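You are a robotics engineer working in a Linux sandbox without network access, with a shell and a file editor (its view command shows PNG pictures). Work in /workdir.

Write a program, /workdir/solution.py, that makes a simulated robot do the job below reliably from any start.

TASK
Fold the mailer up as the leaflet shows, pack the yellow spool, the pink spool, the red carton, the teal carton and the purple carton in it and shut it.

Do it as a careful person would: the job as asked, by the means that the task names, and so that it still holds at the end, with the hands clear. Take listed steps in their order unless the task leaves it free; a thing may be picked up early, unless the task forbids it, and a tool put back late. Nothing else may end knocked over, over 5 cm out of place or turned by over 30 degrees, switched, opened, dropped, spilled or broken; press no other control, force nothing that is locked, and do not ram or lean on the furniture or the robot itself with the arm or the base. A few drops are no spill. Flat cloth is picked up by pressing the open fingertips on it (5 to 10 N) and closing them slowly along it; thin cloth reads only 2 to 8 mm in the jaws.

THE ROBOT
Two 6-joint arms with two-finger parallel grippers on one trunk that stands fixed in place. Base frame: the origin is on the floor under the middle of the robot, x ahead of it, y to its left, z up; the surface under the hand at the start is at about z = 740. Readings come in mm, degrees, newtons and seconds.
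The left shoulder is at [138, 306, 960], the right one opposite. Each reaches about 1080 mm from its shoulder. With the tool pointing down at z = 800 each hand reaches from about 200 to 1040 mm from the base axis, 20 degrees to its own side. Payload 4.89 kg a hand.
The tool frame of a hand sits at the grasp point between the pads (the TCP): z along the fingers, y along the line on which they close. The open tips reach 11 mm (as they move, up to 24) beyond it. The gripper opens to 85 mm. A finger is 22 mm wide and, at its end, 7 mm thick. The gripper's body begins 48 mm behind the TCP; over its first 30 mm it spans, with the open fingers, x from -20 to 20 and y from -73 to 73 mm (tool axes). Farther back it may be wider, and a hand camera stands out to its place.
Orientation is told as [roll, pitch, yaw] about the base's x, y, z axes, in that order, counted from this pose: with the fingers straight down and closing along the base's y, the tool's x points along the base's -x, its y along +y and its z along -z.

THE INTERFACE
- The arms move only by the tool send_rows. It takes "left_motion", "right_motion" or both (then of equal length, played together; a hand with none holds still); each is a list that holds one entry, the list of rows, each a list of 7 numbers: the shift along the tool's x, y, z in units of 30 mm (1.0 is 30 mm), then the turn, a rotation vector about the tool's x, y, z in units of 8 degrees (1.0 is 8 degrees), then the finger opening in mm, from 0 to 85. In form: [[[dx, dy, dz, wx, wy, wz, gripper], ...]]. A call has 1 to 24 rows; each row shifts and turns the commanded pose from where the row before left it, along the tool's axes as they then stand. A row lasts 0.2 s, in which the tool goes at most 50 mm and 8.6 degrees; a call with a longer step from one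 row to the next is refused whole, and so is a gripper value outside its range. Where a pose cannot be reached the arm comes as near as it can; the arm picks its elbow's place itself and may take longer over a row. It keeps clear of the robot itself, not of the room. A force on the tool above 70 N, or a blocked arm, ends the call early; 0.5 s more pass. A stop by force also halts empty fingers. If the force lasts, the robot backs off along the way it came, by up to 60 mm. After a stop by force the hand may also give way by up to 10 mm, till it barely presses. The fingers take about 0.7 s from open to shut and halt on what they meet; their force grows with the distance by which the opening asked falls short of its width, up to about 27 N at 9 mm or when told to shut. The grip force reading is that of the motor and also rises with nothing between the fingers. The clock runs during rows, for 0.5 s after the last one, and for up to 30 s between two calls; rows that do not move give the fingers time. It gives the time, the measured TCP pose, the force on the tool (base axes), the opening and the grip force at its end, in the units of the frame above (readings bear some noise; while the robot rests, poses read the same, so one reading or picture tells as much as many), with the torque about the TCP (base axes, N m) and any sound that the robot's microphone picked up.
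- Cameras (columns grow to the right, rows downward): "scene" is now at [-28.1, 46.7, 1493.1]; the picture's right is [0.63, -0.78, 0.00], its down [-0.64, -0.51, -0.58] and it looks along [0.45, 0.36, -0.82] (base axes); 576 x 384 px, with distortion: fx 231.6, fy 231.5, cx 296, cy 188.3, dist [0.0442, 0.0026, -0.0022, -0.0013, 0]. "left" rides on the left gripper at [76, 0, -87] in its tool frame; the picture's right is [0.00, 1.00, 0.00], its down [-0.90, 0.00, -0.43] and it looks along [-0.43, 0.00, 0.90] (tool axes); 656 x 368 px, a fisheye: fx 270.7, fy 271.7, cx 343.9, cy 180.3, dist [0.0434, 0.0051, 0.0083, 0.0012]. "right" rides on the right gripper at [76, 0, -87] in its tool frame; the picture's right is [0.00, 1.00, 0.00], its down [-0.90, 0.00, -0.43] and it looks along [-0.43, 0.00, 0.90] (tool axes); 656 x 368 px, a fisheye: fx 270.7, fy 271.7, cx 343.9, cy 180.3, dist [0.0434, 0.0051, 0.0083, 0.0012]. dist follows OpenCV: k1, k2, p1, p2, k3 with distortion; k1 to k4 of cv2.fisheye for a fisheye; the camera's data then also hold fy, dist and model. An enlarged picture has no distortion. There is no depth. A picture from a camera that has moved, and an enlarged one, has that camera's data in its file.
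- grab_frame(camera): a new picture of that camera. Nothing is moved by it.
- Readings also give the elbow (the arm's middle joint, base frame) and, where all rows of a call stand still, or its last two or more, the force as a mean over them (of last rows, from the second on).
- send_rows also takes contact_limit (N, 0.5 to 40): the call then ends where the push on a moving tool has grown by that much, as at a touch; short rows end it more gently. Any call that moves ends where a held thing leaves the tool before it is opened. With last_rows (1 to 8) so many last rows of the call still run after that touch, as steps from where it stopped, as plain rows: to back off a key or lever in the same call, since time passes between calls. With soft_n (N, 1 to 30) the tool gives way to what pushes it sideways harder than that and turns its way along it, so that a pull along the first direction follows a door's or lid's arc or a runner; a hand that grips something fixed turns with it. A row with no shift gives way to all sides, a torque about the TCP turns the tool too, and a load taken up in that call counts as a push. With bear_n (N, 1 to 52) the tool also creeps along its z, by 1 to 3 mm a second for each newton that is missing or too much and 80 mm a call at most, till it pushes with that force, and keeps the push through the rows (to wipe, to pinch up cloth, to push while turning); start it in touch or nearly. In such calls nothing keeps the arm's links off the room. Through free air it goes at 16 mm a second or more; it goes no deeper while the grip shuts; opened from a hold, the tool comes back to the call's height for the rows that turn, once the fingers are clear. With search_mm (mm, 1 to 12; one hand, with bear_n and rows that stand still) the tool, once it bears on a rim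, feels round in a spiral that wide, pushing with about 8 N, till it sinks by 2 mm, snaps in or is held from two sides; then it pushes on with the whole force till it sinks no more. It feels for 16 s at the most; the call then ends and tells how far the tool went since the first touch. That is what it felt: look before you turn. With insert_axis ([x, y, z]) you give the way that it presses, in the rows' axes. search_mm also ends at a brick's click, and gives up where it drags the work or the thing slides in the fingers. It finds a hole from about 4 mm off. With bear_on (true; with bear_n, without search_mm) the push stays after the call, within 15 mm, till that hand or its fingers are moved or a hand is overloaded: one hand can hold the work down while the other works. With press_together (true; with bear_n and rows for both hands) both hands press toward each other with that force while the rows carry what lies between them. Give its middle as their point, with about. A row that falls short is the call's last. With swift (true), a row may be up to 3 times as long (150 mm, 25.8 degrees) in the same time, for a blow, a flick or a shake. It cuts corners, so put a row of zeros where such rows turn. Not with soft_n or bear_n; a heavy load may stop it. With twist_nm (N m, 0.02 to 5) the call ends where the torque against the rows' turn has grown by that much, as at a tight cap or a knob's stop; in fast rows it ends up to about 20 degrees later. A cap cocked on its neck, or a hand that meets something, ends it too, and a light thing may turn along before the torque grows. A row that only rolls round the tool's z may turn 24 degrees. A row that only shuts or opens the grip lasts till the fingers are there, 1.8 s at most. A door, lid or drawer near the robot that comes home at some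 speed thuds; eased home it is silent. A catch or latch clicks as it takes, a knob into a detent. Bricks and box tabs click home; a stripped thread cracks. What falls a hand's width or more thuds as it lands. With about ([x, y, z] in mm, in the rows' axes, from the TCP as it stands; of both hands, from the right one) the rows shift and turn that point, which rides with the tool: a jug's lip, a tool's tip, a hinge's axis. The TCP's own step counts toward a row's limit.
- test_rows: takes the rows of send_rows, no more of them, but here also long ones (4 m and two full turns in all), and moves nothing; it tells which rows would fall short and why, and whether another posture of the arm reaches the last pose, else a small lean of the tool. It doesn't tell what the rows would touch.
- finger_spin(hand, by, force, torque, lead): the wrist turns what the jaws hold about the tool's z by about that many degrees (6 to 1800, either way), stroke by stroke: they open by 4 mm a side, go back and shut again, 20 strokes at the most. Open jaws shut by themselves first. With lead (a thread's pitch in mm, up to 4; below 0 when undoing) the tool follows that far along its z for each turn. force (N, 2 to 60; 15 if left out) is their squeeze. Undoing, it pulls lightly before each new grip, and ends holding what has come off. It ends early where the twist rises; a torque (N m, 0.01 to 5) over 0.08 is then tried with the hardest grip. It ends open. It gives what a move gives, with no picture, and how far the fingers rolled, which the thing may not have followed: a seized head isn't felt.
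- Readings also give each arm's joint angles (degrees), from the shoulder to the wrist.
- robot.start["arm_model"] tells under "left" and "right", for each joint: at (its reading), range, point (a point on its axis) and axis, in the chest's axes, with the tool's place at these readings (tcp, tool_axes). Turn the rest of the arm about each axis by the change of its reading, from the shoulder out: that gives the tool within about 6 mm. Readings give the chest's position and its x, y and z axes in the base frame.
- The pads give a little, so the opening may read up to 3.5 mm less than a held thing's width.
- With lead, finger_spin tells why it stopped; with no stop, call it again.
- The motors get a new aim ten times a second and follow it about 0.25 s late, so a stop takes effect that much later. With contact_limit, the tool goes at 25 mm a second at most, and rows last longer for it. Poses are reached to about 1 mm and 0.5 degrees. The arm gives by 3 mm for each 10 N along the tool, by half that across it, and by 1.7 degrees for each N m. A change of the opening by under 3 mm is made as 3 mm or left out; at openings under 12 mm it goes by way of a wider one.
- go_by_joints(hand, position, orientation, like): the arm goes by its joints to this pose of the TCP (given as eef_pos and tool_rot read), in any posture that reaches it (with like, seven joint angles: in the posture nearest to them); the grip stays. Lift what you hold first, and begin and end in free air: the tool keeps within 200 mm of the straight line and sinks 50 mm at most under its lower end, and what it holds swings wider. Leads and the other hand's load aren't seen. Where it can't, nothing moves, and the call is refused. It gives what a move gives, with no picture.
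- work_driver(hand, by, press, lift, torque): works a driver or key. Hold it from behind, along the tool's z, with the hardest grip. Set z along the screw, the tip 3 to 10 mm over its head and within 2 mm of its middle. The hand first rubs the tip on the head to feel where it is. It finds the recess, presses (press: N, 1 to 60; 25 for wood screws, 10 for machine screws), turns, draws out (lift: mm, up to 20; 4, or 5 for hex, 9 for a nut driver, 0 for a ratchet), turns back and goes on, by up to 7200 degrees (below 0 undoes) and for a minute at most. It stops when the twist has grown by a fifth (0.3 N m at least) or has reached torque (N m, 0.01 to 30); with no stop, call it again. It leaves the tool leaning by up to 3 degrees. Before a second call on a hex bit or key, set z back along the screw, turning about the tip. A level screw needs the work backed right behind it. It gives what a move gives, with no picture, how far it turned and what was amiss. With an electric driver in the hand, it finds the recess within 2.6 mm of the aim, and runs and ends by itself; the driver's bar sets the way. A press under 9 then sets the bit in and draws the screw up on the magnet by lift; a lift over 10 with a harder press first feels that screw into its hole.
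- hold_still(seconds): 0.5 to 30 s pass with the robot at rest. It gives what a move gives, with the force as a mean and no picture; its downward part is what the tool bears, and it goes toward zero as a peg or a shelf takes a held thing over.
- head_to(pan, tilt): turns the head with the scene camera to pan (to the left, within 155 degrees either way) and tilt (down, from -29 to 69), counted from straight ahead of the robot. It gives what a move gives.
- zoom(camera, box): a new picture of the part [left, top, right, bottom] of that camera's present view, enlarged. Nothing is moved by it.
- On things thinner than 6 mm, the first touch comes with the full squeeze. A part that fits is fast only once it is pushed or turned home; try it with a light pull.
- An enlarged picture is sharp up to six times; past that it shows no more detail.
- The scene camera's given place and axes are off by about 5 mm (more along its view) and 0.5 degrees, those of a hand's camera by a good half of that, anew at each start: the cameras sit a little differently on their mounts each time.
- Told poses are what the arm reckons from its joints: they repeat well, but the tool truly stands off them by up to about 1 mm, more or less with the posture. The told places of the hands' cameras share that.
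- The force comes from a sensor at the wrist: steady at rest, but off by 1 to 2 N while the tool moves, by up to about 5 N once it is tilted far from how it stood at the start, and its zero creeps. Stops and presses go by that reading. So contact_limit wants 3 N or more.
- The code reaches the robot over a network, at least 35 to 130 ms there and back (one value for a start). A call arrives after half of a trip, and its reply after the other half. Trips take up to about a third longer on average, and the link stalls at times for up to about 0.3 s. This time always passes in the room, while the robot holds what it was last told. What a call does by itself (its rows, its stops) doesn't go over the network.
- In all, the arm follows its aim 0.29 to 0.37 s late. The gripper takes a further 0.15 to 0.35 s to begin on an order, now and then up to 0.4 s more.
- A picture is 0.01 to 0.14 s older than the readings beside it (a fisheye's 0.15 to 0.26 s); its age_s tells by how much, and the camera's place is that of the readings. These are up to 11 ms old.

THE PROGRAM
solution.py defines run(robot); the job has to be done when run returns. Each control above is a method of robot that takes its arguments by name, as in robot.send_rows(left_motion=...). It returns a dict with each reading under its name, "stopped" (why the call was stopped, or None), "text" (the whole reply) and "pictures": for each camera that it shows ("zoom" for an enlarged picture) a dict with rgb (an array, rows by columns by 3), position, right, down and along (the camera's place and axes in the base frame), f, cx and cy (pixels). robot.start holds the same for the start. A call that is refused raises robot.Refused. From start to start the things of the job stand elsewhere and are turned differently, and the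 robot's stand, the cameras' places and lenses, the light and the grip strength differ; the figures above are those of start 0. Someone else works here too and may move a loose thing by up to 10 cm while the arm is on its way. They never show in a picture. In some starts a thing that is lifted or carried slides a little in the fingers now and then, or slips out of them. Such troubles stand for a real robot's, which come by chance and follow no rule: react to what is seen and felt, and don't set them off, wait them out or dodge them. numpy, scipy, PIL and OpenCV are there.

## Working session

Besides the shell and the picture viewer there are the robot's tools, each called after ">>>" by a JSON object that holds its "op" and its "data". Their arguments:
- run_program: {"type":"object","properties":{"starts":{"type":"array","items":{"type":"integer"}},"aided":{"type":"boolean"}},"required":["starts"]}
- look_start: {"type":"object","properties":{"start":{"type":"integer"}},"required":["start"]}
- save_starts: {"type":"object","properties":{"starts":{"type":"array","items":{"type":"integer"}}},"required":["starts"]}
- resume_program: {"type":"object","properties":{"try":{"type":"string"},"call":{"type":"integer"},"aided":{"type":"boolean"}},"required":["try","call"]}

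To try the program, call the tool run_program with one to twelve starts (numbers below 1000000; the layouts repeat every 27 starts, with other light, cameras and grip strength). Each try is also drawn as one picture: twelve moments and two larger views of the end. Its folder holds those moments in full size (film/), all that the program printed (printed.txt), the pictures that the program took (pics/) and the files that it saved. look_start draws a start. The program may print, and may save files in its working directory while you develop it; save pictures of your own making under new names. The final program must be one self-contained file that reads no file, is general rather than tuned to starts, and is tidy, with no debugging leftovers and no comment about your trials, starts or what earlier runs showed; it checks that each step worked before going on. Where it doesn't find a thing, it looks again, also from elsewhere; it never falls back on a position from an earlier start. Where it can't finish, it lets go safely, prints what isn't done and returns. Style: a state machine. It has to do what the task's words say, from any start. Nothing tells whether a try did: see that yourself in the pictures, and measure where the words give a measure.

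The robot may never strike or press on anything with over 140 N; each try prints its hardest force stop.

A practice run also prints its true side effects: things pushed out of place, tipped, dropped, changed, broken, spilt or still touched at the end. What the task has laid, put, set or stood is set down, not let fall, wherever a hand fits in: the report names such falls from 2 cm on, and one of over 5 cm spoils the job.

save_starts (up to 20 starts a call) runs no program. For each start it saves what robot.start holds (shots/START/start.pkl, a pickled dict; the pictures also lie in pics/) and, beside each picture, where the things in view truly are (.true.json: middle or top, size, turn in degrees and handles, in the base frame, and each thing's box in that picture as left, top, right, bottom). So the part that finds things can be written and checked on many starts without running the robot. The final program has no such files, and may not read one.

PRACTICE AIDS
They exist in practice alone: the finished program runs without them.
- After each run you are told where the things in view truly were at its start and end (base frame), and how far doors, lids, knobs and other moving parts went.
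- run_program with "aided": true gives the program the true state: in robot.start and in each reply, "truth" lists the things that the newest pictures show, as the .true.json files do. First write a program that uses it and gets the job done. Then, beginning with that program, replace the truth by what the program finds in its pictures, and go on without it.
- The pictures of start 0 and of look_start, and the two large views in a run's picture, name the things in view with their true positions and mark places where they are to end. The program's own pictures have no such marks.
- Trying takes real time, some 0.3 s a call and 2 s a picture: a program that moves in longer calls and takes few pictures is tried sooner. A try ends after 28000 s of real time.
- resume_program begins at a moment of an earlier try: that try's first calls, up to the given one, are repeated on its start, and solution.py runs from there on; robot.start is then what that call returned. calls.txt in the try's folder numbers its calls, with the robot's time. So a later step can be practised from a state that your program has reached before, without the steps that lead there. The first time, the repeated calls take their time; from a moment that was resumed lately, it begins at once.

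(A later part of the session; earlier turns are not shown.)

View /workdir/dev/m.png

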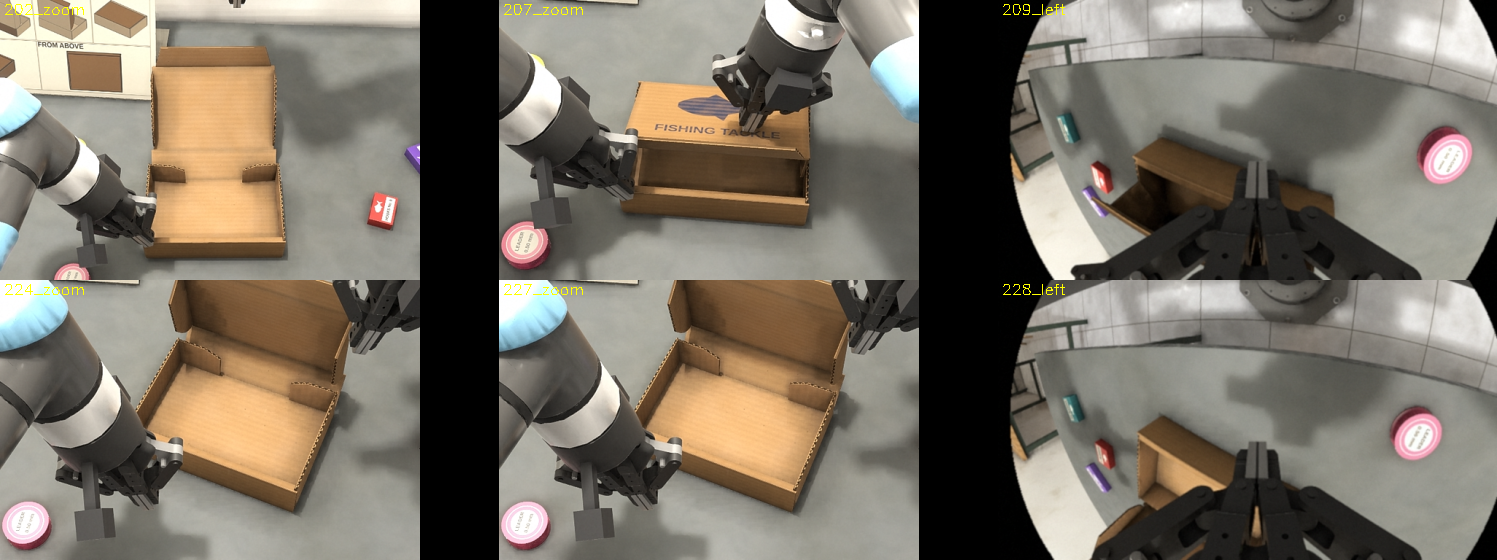

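```bash
cd /workdir; ls dev runs; tail -40 runs/041_start14/calls.txt
```

```text
dev:
cam.py
e1.py
e10.py
e11.py
e12.py
e13.py
e14.py
e15.py
e16.py
e17.py
e18.py
e19.py
e2.py
e20.py
e21.py
e22.py
e3.py
e4.py
e5.py
e6.py
e7.py
e8.py
e9.py
front.py
kin.py
lay.py
lib0.py
lib1.py
lid.py
m.png
m2.png
mk
mont.py
ov.py
ov_left_0.png
ov_left_1.png
ov_left_2.png
ov_right_0.png
ov_right_1.png
ov_right_2.png
ov_scene_0.png
ov_scene_1.png
ov_scene_2.png
pr
prim.py
prim2.py

runs:
003_start14
004_start14
005_start14
006_start14
007_start14
008_start14
009_start14
010_start14
011_start14
012_start14
013_start14
014_start14
015_start14
016_start14
017_start14
018_start14
019_start14
020_start14
021_start14
022_start14
023_start14
024_start14
025_start14
026_start14
027_start14
028_start14
029_start14
030_start14
031_start14
032_start14
033_start14
034_start14
035_start14
036_start14
037_start14
038_start14
039_start14
040_start14
041_start14
153 310.5 s send_rows
154 311.8 s send_rows
155 311.9 s grab_frame
156 316.2 s send_rows
157 317.2 s send_rows
158 318.7 s send_rows
159 320.2 s send_rows
160 322.9 s send_rows
161 325.4 s send_rows
162 328.6 s send_rows
163 332.2 s hold_still
164 334.7 s send_rows
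165 336.6 s send_rows
166 340.9 s send_rows
167 341.1 s grab_frame
168 341.2 s zoom
169 342.9 s send_rows
170 347.8 s send_rows
171 350.4 s send_rows
172 352.1 s send_rows
173 352.2 s zoom
174 354.1 s send_rows
175 354.2 s grab_frame
176 355.6 s send_rows
177 356.9 s send_rows
178 358.2 s send_rows
179 359.5 s send_rows
180 360.9 s send_rows
181 362.2 s send_rows
182 363.5 s send_rows
183 364.6 s send_rows
184 366.0 s send_rows
185 367.3 s send_rows
186 368.4 s send_rows
187 370.1 s send_rows
188 372.3 s send_rows
189 372.4 s zoom
190 393.0 s hold_still
191 393.1 s zoom
192 393.3 s grab_frame
```

```bash
cd /workdir/dev; cat lib1.py prim.py prim2.py lid.py
```

```text
import numpy as np, cv2, math, pickle, json
from scipy.spatial.transform import Rotation as Rot
np.set_printoptions(suppress=True,linewidth=200,precision=1)
R0=np.diag([-1.,1,-1])
def rpy(r=0,p=0,y=0): return Rot.from_euler('xyz',[r,p,y],degrees=True).as_matrix()@R0
def to_rpy(R): return Rot.from_matrix(R@R0).as_euler('xyz',degrees=True)
def rz(a): return Rot.from_euler('z',a,degrees=True).as_matrix()
def tool(cam,lean=0,toward=0):
    "camera side points to azimuth cam; the body leans by lean toward azimuth toward"
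    t=np.radians(toward)
    return Rot.from_rotvec(np.radians(lean)*np.array([-np.sin(t),np.cos(t),0])).as_matrix()@rpy(0,0,cam-180)
TIP=np.array([0,0,23.8])
H=('left','right')
class Bot:
    "poses are in the blank's frame, z=0 on the table"
    def __init__(s,robot,o=None,yaw=None):
        s.r=robot; s.last=robot.start; s.T={}; s.note(robot.start)
        s.p={h:np.array(robot.start[h+'_eef_pos'],float) for h in H}
        s.R={h:rpy(*robot.start[h+'_tool_rot']) for h in H}
        s.g={h:float(np.clip(robot.start[h+'_gripper_width'],0,85)) for h in H}
        if o is None: o,yaw=s.T['mailer']['centre'],s.T['mailer']['yaw']
        s.frame(o,yaw)
    def frame(s,o,yaw): s.o=np.array([o[0],o[1],740.]); s.M=rz(yaw); s.yaw=yaw
    def reframe(s): s.frame(s.T['mailer']['centre'],s.T['mailer']['yaw'])
    def note(s,L):
        snd=[l for l in L.get('text','').split('\n') if any(w in l for w in('click','sound','thud','heard','crack','snap'))]
        if snd: print('SOUND',snd,[k for k in L if not k.startswith(('left','right'))])
        s.last=L; s.fresh=[t['name'] for t in L.get('truth',[])]
        for t in L.get('truth',[]): s.T[t['name']]=t
    def sync(s,h):
        s.p[h]=np.array(s.last[h+'_eef_pos'],float); s.R[h]=rpy(*s.last[h+'_tool_rot'])
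    def ori(s,h): return s.M.T@s.R[h]
    def at(s,h,pt=TIP): return s.M.T@(s.p[h]+s.R[h]@pt-s.o)
    def meas(s,h,pt=TIP): return s.M.T@(np.array(s.last[h+'_eef_pos'])+rpy(*s.last[h+'_tool_rot'])@pt-s.o)
    def F(s,h): return s.M.T@np.array(s.last[h+'_ft_force'])
    def rows(s,h,way,pt,step,rstep):
        p,R,g=s.p[h],s.R[h],s.g[h]; rows=[]
        for w in way:
            w=list(w)+[None]*(3-len(w))
            R1=R if w[1] is None else s.M@w[1]; q0=p+R@pt
            q1=q0 if w[0] is None else s.o+s.M@np.array(w[0],float); g=g if w[2] is None else w[2]
            rv=Rot.from_matrix(R.T@R1).as_rotvec()
            n=max(1,math.ceil(np.linalg.norm(q1-q0)/step-1e-6),math.ceil(np.degrees(np.linalg.norm(rv))/rstep-1e-6))
            for i in range(1,n+1):
                Rn=R@Rot.from_rotvec(rv/n).as_matrix(); pn=q0+(q1-q0)*i/n-Rn@pt
                rows.append([float(x) for x in(*(R.T@(pn-p)/30),*(np.degrees(rv)/n/8),g)]); p,R=pn,Rn
        return rows,p,R,g
    def move(s,left=None,right=None,pt=TIP,step=40,rstep=8,hold=0,quiet=False,tag='',**kw):
        plan={h:s.rows(h,w,np.array(pt[h] if isinstance(pt,dict) else pt,float),step,rstep) for h,w in(('left',left),('right',right)) if w}
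        n=max(len(v[0]) for v in plan.values())+hold
        for v in plan.values(): v[0].extend([[0,0,0,0,0,0,v[3]]]*(n-len(v[0])))
        for i in range(0,n,24):
            s.note(s.r.send_rows(**{h+'_motion':[v[0][i:i+24]] for h,v in plan.items()},**kw))
            if s.last['stopped']: break
        for h,v in plan.items():
            s.p[h],s.R[h],s.g[h]=v[1:]
            q=np.array(pt[h] if isinstance(pt,dict) else pt,float)
            if not quiet: print(f"{tag} {s.last['time_s']}s {h[0]} cmd{s.at(h,q)} got{s.meas(h,q)} F{s.F(h)} w{s.last[h+'_gripper_width']}",s.extra())
            if s.last['stopped'] or 'bear_n' in kw or 'soft_n' in kw: s.sync(h)
            if h+' hand out of reach' in s.last['text']: print('SHORT',[l for l in s.last['text'].split('\n') if 'out of reach' in l]); s.sync(h)
        return s.last
    def extra(s):
        return " | ".join(l[:160] for l in s.last['text'].split('\n') if not l.startswith(('time_s','left_','right_','chest','head pan','left joints','right joints')))
    def go(s,h,p=None,R=None,g=None,**kw): return s.move(**{h:[(p,R,g)]},**kw)
    def path(s,h,way,**kw): return s.move(**{h:way},**kw)
    def look(s,cam='scene',box=None):
        L=s.r.zoom(camera=cam,box=box) if box else s.r.grab_frame(camera=cam)
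        keep=s.last; s.note(L); s.last=keep; return L
    def see(s,w=130,p=(0,0,20)):
        c=s.last.get('pictures',{}).get('scene') or getattr(s,'sc',None) or s.look()['pictures']['scene']; s.sc=c
        q=s.o+s.M@np.array(p,float)-c['position']; u=c['cx']+c['f']*(q@c['right'])/(q@c['along']); v=c['cy']+c['f']*(q@c['down'])/(q@c['along'])
        return s.look('scene',[int(u-w/2),int(v-w/3),int(u+w/2),int(v+w/3)])
    def state(s,tag=''):
        m=s.T['mailer']; ab=lambda n:''.join(w[0] for w in n.split()[1:]) if n!='mailer lid' else 'lid'
        print('   >>',tag,'mailer',s.M.T@(np.array(m['centre'])-s.o),'yaw',round(m['yaw']-s.yaw,1),'tilt',m['tilt'],' '.join(f"{ab(n)}={s.T[n]['now']:.0f}" for n in sorted(s.fresh) if 'now' in s.T[n] and n.startswith('mailer')))
def V(*a): return np.array(a,float)
Z=V(0,0,1)
def az(u): return math.degrees(math.atan2(u[1],u[0]))
def dirv(a): return V(math.cos(math.radians(a)),math.sin(math.radians(a)),0)
sin=lambda a:math.sin(math.radians(a)); cos=lambda a:math.cos(math.radians(a)); tan=lambda a:math.tan(math.radians(a))
def tipz(g): return -33.1+math.sqrt(57.2**2-(g/2-5.5)**2)
BH,BO=[0,7,10,38,45,90],[6.5,6.5,12,12,30,60]
def touch(L,a,z):
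    "distance from the hinge of the shut fingers' middle when their back touches a flap at angle a"
    cx,cz=L*cos(a)+1.5*sin(a),1.5+L*sin(a)-1.5*cos(a)
    x=[cx+np.interp(cz-z,BH,BO)]
    x+=[(z+h-1.5)/tan(a)+1.5/sin(a)+o for h,o in zip(BH,BO) if z+h<cz]
    return max(x)
def wait(b,t): b.note(b.r.hold_still(seconds=t))
def lift(b,h,hinge,u,L,R,force=10,a1=38,z0=-2.,g=0):
    P=lambda r,a:hinge+u*(6.5+g/2+r*cos(a))+Z*(z0+r*sin(a)+tipz(g)-23.8)
    b.path(h,[(P(L+8,0)+Z*70,R,g),(P(L+6,0)+Z*10,),(P(L+4,0)+Z*3,),(P(L+4,0),)],hold=1,quiet=True,step=30)
    r=L-force/3.5
    while r>L-12:
        b.go(h,P(r,0),hold=1,quiet=True,step=3); f=b.F(h)@u
        if f>force*.85: break
        r-=max(.8,min(2.5,(force-f)/2.7))
    b.path(h,[(P(r,a),) for a in np.linspace(0,a1,9)[1:]],hold=1,tag=f'load {r-L:.1f} {f:.1f} lifted'); b.state()
def fold(b,h,hinge,u,L,top,t=4,rest=14):
    def C(a,dx=0):
        z=max(1,L*sin(a)-14) if a<90 else max(6,(L-13)*sin(a)+1.5-1.5*cos(a))
        return hinge+u*(touch(L,a,z)+dx)+Z*z
    p=b.at(h)
    b.path(h,[(p+u*7,),(hinge+u*(L+15)+Z*12,),(hinge+u*(L+15)+Z,)]+[(C(a,-.7),) for a in np.linspace(rest,top,int((top-rest)/8))],step=12,hold=1,tag='folded'); b.state()
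    wait(b,t)
    b.path(h,[(C(a)+Z*8,) for a in (top-20,top-40,top-60)]+[(C(top-60)+Z*50,)],step=15,quiet=True)
def hold(b,h,p,R,depth=7,z=70):
    b.path(h,[(V(*p,z),R,0),(V(*p,8),)],quiet=True); b.go(h,V(*p,3-depth),step=4,hold=1,tag='hold')
def up(b,h,z=80):
    p=b.meas(h); b.path(h,[(V(p[0],p[1],12+max(p[2],0)),),(V(p[0],p[1],z),)],quiet=True)
def ear(b,h,sx,sy,top=145,t=3,r=40,z=20):
    e=V(104*sx,68.2*sy,z)
    def P(a):
        d=V(-sx*sin(a),sy*cos(a),0); n=V(sx*cos(a),sy*sin(a),0); R=b.ori(h)
        return e+d*r+n*(1.5+11*abs(n@R[:,0])+12*abs(n@R[:,1]))
    b.path(h,[(P(-25)+Z*55,),(P(-25),)]+[(P(a),) for a in np.linspace(-10,top,13)],step=25,hold=1,tag=f'ear{sx},{sy}'); b.state()
    wait(b,t); b.path(h,[(P(top-15)+Z*10,),(P(top-35)+Z*30,),(P(top-35)+Z*55,)],quiet=True,step=20); b.state('released')
def hold(b,h,p,R,force=30,toward=None,z=70):
    "press the shut fingers on the card with a force that leans a little against the work"
    low=min((R@V(x,y,0))[2] for x in(-9,9) for y in(-6,6)); P=V(*p,3-low)
    F=V(0,0,-force)+(0 if toward is None else toward*force*.15); a=R[:,2]
    b.path(h,[(V(*p,z),R,0),(P+Z*6,)],quiet=True); b.path(h,[(P,),(P+.17*F+.15*a*(a@F),)],step=4,hold=1,tag='hold')
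def chain(parts):
    "points of the outer face of a chain of (length, crease angle)"
    p,a,out=V(0,1.5),0,[]
    for L,t in parts:
        a+=t; d=V(cos(a),sin(a)); out.append(p+V(d[1],-d[0])*1.5+np.linspace(0,L,int(L)+1)[:,None]*d); p=p+L*d
    return np.concatenate(out)
def behind(parts,below=16,zmin=.5):
    "(out, up) of the shut fingers' tip when they touch the chain's outer face"
    c=chain(parts); z=max(zmin,c[-1-int(below),1] if parts and sum(t for _,t in parts)>90 else c[-1,1]-below)
    c=c[c[:,1]>=z-.01]; return (c[:,0]+np.interp(c[:,1]-z,BH,BO)).max(),z
def ear(b,h,sx,sy,top=150,t=3,r=40,z=24,a0=-62):
    e=V(101.5*sx,68.2*sy,z)
    def P(a):
        d=V(-sx*sin(a),sy*cos(a),0); n=V(sx*cos(a),sy*sin(a),0); R=b.ori(h)
        return e+d*r+n*(1.5+11*abs(n@R[:,0])+12*abs(n@R[:,1]))
    b.path(h,[(P(a0)+Z*50,),(P(a0),)]+[(P(a),) for a in np.linspace(a0+15,top,13)],step=25,hold=1,tag=f'ear{sx},{sy}'); b.state()
    wait(b,t); b.path(h,[(P(a),) for a in(top-20,top-40,top-60,top-78)]+[(P(top-78)+Z*50,)],quiet=True,step=20); b.state('released')
XH,XO=[0,38,42,62,66,104,108],[11,11,13,13,20,20,54]
def lidtip(bw,l,lean,s):
    "tip (y,z) of shut fingers leaning back that touch the lid's outer face with their narrow side"
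    c=chain([(48,bw),(134,l)])[49:]; n,t=V(cos(lean),-sin(lean)),V(sin(lean),cos(lean))
    th=bw+l
    t0=c[int(s)]@t if th>90-lean else c[-1]@t-(134-s)
    c=c[int(s):] if th>90-lean else c[c@t>=t0]
    q=n*(c@n+np.interp(c@t-t0,XH,XO)).max()+t*t0
    return V(0,71.5+q[0],q[1])
```

```bash
cd /workdir/dev; cat e21.py e22.py front.py e11.py e8.py e12.py mk pr
```

```text
def run(robot):
    b=Bot(robot,(432,31),-87); b.look(); b.reframe(); b.g['left']=b.g['right']=0; b.state()
    b.move(left=[((-40,200,80),tool(-90,15,180))],right=[((160,200,80),tool(-90))],quiet=True)
    hg,u=V(96.8,200,0),V(1,0,0); L=41.2
    hold(b,'left',(-40,200),tool(-90,15,180),35,u)
    P=lambda r,a:hg+u*(6.5+r*cos(a))+Z*(r*sin(a)-5)
    b.path('right',[(P(L+8,10)+Z*30,),(P(L+6,10),),(P(L-4,10),)]+[(P(L-4,a),) for a in(15,20,25,30,35,40,45)],hold=1,step=10,quiet=True)
    fold(b,'right',hg,u,L,165); up(b,'left'); b.look(); b.reframe()
    Rh=tool(-110,25,-110)
    b.move(left=[((-40,160,110),),((0,160,90),Rh,0)],right=[((120,260,110),),((0,310,90),tool(0),0)],quiet=True)
    hg,u=V(0,252.6,0),V(0,1,0)
    hold(b,'left',(0,160),Rh,35,u)
    lift(b,'right',hg,u,40.4,tool(0),force=12,a1=42); fold(b,'right',hg,u,40.4,88,1); up(b,'left'); b.look(); b.state(); b.reframe()
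    b.move(left=[((-40,100,120),),((-55,0,100),tool(-90,15,180),0)],right=[((60,200,120),),((90,90,100),tool(-90))],quiet=True)
    hold(b,'left',(-50,0),tool(-90,15,180),15); ear(b,'right',1,1,163,a0=55); up(b,'left')
    b.move(left=[((-90,90,100),tool(-90),0)],right=[((55,0,100),tool(-90,15,0))],quiet=True)
    hold(b,'right',(50,0),tool(-90,15,0),15); ear(b,'left',-1,1,163,a0=55); up(b,'right'); b.look(); b.state(); b.reframe()
    Rh=tool(-90,25,180)
    b.move(left=[((-60,0,120),),((-93,-71,90),Rh,0)],right=[((60,220,120),),((40,252,100),tool(0),72)],quiet=True)
    b.go('left',(-93,-71,60),quiet=True); b.go('left',(-91.5,-71,46.5),step=5,hold=1,tag='hold')
    b.go('right',(40,252.5,10),hold=1,quiet=True); b.go('right',None,None,0,hold=4,tag='grip'); b.state()
    def A(a):
        r=a*.45; return (V(40,71.5,1.5)+V(0,cos(a),sin(a))*182+V(0,-sin(r),cos(r))*8.5,tool(0,r,-90))
    for aa in((5,10,15,20,30,40),(50,60,70,80,88,94)):
        b.path('right',[A(a) for a in aa],hold=1,tag='lid',step=25); b.state()
    wait(b,3)
    b.path('right',[A(a) for a in(80,70,60,50,45)],step=25,quiet=True); b.go('right',None,None,50,hold=2,quiet=True); b.state()
    b.path('right',[(b.at('right')-b.ori('right')[:,2]*45,),((35,200,215),tool(0),0),((35,255,200),tool(90))],hold=1); b.see(200,(0,120,50)); b.state()
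def close(b):
    X=V(35,0,0); A=lambda bw,l,s,k=0:(X+lidtip(bw,l,0,s)+Z*11*abs(tan(180-bw-l))*0,tool(90,k,0))
    b.path('right',[((35,260,55),)],hold=1,quiet=True)
    for seg in([(28,0,98),(35,0,99),(45,0,100),(55,0,101),(65,3,102),(75,6,102),(83,8,102),(90,8,102)],[(90,18,100),(90,28,100,5),(90,40,100,10),(90,50,100,15)],[(90,60,100,15),(90,70,100,15)]):
        b.path('right',[A(*x) for x in seg],step=15,hold=1,tag=str(seg[-1])); b.state()
    b.see(150,(0,0,50)); b.state()
    p=b.meas('left'); b.path('left',[(p+V(0,0,6),),(p+V(-5,-45,8),),((-45,-110,62),tool(-90,15,180))],hold=1); b.state(); b.look('left')
    for y,z in((-99,62),(-90,57),(-80,55.5),(-70.5,55.5)): b.go('left',(-45,y,z),step=6,hold=1); b.state(); print(b.F('right'))
    for l,y in((74.5,-70.5),(78,-78),(82,-90)):
        b.move(left=[((-45,y,55.5),)],right=[A(90,l,100,15)],step=6,hold=1); b.state()
        if b.F('right')[2]>18: return
    b.go('left',(-65,-120,80),quiet=True)
    for l in(87,91,93):
        b.path('right',[A(90,l,100,15)],step=6,hold=1); b.state()
        if b.F('right')[2]>15: break
    p=b.at('right'); b.go('right',p+Z*15,step=5,hold=2); b.state(); b.go('right',p+V(100,0,150),hold=2); b.see(150,(0,0,50)); b.state(); wait(b,20); b.see(150,(0,0,50)); b.state(); b.look('left')
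def front(b,h,o,x=25):
    hg,u,L=V(x,-71.5,0),V(0,-1,0),100.5
    lift(b,h,V(x,-121,0),u,51,tool(0),force=14,a1=52); wait(b,1.5); b.state()
    p=b.at(h)
    b.path(h,[(p+u*12,),(hg+u*(L+13)+Z*25,),(hg+u*(L+13)+Z*.5,)],step=15,hold=1,quiet=True)
    def C(a,c):
        x,z=behind([(48,a),(7,c*.6),(45.5,c*.4)]); return hg+u*x+Z*z
    def D(a,c):
        x,z=chain([(48,a),(7,c*.7),(45.5,c*.3)])[-18]; return hg+u*x+Z*(z+6.5*abs(tan(a+c))+1.5)
    b.path(h,[(C(*ac),) for ac in[(0,20),(0,35),(0,48),(10,52),(20,52),(30,50)]]+[(C(a,48),tool(0,(a-30)/4,0)) for a in(40,50,60,70,80,88)],step=15,hold=1,tag='up'); b.state()
    for cs in((60,75,90),(100,110)):
        b.path(h,[(D(88,c),) for c in cs],step=8,hold=1,tag=f'roll{cs}'); b.state()
    b.see()
    b.path(o,[(V(5,25,30),),(V(-50,30,100),tool(150,25,140)),(V(-65,-30,100),tool(180,18,180),40),(V(-60,-61,75),)],hold=2,tag='over'); b.state()
    b.look(o)
    b.go(o,V(-60,-61,42),step=6,hold=1,tag='on'); b.state()
    b.go(o,V(-60,-59,28),None,32,step=4,hold=1,tag='down'); b.state(); b.look(o)
    b.go(o,V(-60,-61,14),None,26,step=4,hold=1,tag='down'); b.state(); b.look(o)
    b.go(h,b.at(h)+V(30,0,70),quiet=True)
    b.go(o,V(-60,-67,14),None,14,hold=2,tag='near'); b.state()
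    b.go(o,V(-60,-68,14),None,3,hold=4,tag='pinch'); b.state(); b.look(o)
    b.go(o,None,None,30,hold=2,tag='open'); b.state()
    b.go(o,V(-60,-68,120),hold=1); b.state()
def run(robot):
    b=Bot(robot)
    b.move(left=[((-65,0,120),tool(-90,15,180),0)],right=[((160,0,120),tool(-90),0)],quiet=True)
    hg,u=V(101.5,0,0),V(1,0,0)
    hold(b,'left',(-55,0),tool(-90,15,180),25,u)
    lift(b,'right',hg,u,48.2,tool(-90)); fold(b,'right',hg,u,48.2,165); up(b,'left'); b.see(); b.state(); b.reframe()
    b.move(left=[((-160,0,80),tool(-90),0)],right=[((55,0,80),tool(-90,15,0),0)],quiet=True)
    hold(b,'right',(45,0),tool(-90,15,0),25,-u)
    lift(b,'left',-hg,-u,48.2,tool(-90)); fold(b,'left',-hg,-u,48.2,165); b.see(); b.state()
    ear(b,'left',-1,-1); ear(b,'left',-1,1); b.see()
    up(b,'right'); b.reframe()
    b.move(left=[((-55,0,80),tool(-90,15,180),0)],right=[((130,-100,80),tool(-90),0)],quiet=True)
    hold(b,'left',(-45,0),tool(-90,15,180),15)
    ear(b,'right',1,-1); ear(b,'right',1,1); up(b,'left')
    b.move(left=[((-150,0,180),tool(-90),0)],right=[((200,0,180),tool(-90),0)],quiet=True); b.see(); b.state()
def run(robot):
    b=Bot(robot,(428,31),-87); b.look(); b.reframe(); b.state()
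    Rh=tool(120,28,110)
    b.move(left=[((0,20,150),tool(190),0),((0,20,100),Rh,0)],right=[((25,-180,150),tool(0),0)],quiet=True)
    hold(b,'left',(10,20),Rh,38,V(0,-1,0))
    front(b,'right','left'); b.see(); b.state()
def run(robot):
    b=Bot(robot,(430,31),-87); b.look(); b.reframe(); b.g['left']=0
    b.move(left=[((-150,0,150),tool(-90),0),((-40,200,120),tool(-90,15,180),0)],right=[((20,-63,130),),((160,0,130),tool(-90)),((160,200,120),)],quiet=True)
    hg,u=V(96.8,200,0),V(1,0,0)
    hold(b,'left',(-45,200),tool(-90,15,180),25,u)
    lift(b,'right',hg,u,41.2,tool(-90)); fold(b,'right',hg,u,41.2,165); up(b,'left'); b.see(150,(0,120,20)); b.state()
    b.move(left=[((-150,200,80),tool(-90),0)],right=[((45,200,80),tool(-90,15,0),0)],quiet=True)
    hold(b,'right',(40,200),tool(-90,15,0),25,-u); hg=V(-96.8,200,0)
    lift(b,'left',hg,-u,41.2,tool(-90)); fold(b,'left',hg,-u,41.2,165); up(b,'right'); b.see(150,(0,120,20)); b.state()
    Rh=tool(-110,25,-110)
    b.move(left=[((-100,150,110),),((0,160,90),Rh,0)],right=[((120,260,110),),((0,310,90),tool(0),0)],quiet=True)
    hg,u=V(0,252.6,0),V(0,1,0)
    hold(b,'left',(0,160),Rh,32,u)
    lift(b,'right',hg,u,40.4,tool(0),force=14); fold(b,'right',hg,u,40.4,165); up(b,'left'); b.see(150,(0,120,20)); b.state()
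#!/bin/bash
cd /workdir; cat dev/lib1.py "$@" > solution.py; date +%T
#!/bin/bash
# print the head of the last run's output that the tool reply leaves out
cd /workdir; f=$(ls -d runs/* | tail -1)/printed.txt; n=$(wc -c < $f); [ $n -gt 2900 ] && head -c $((n-2800)) $f; echo; date +%T
```

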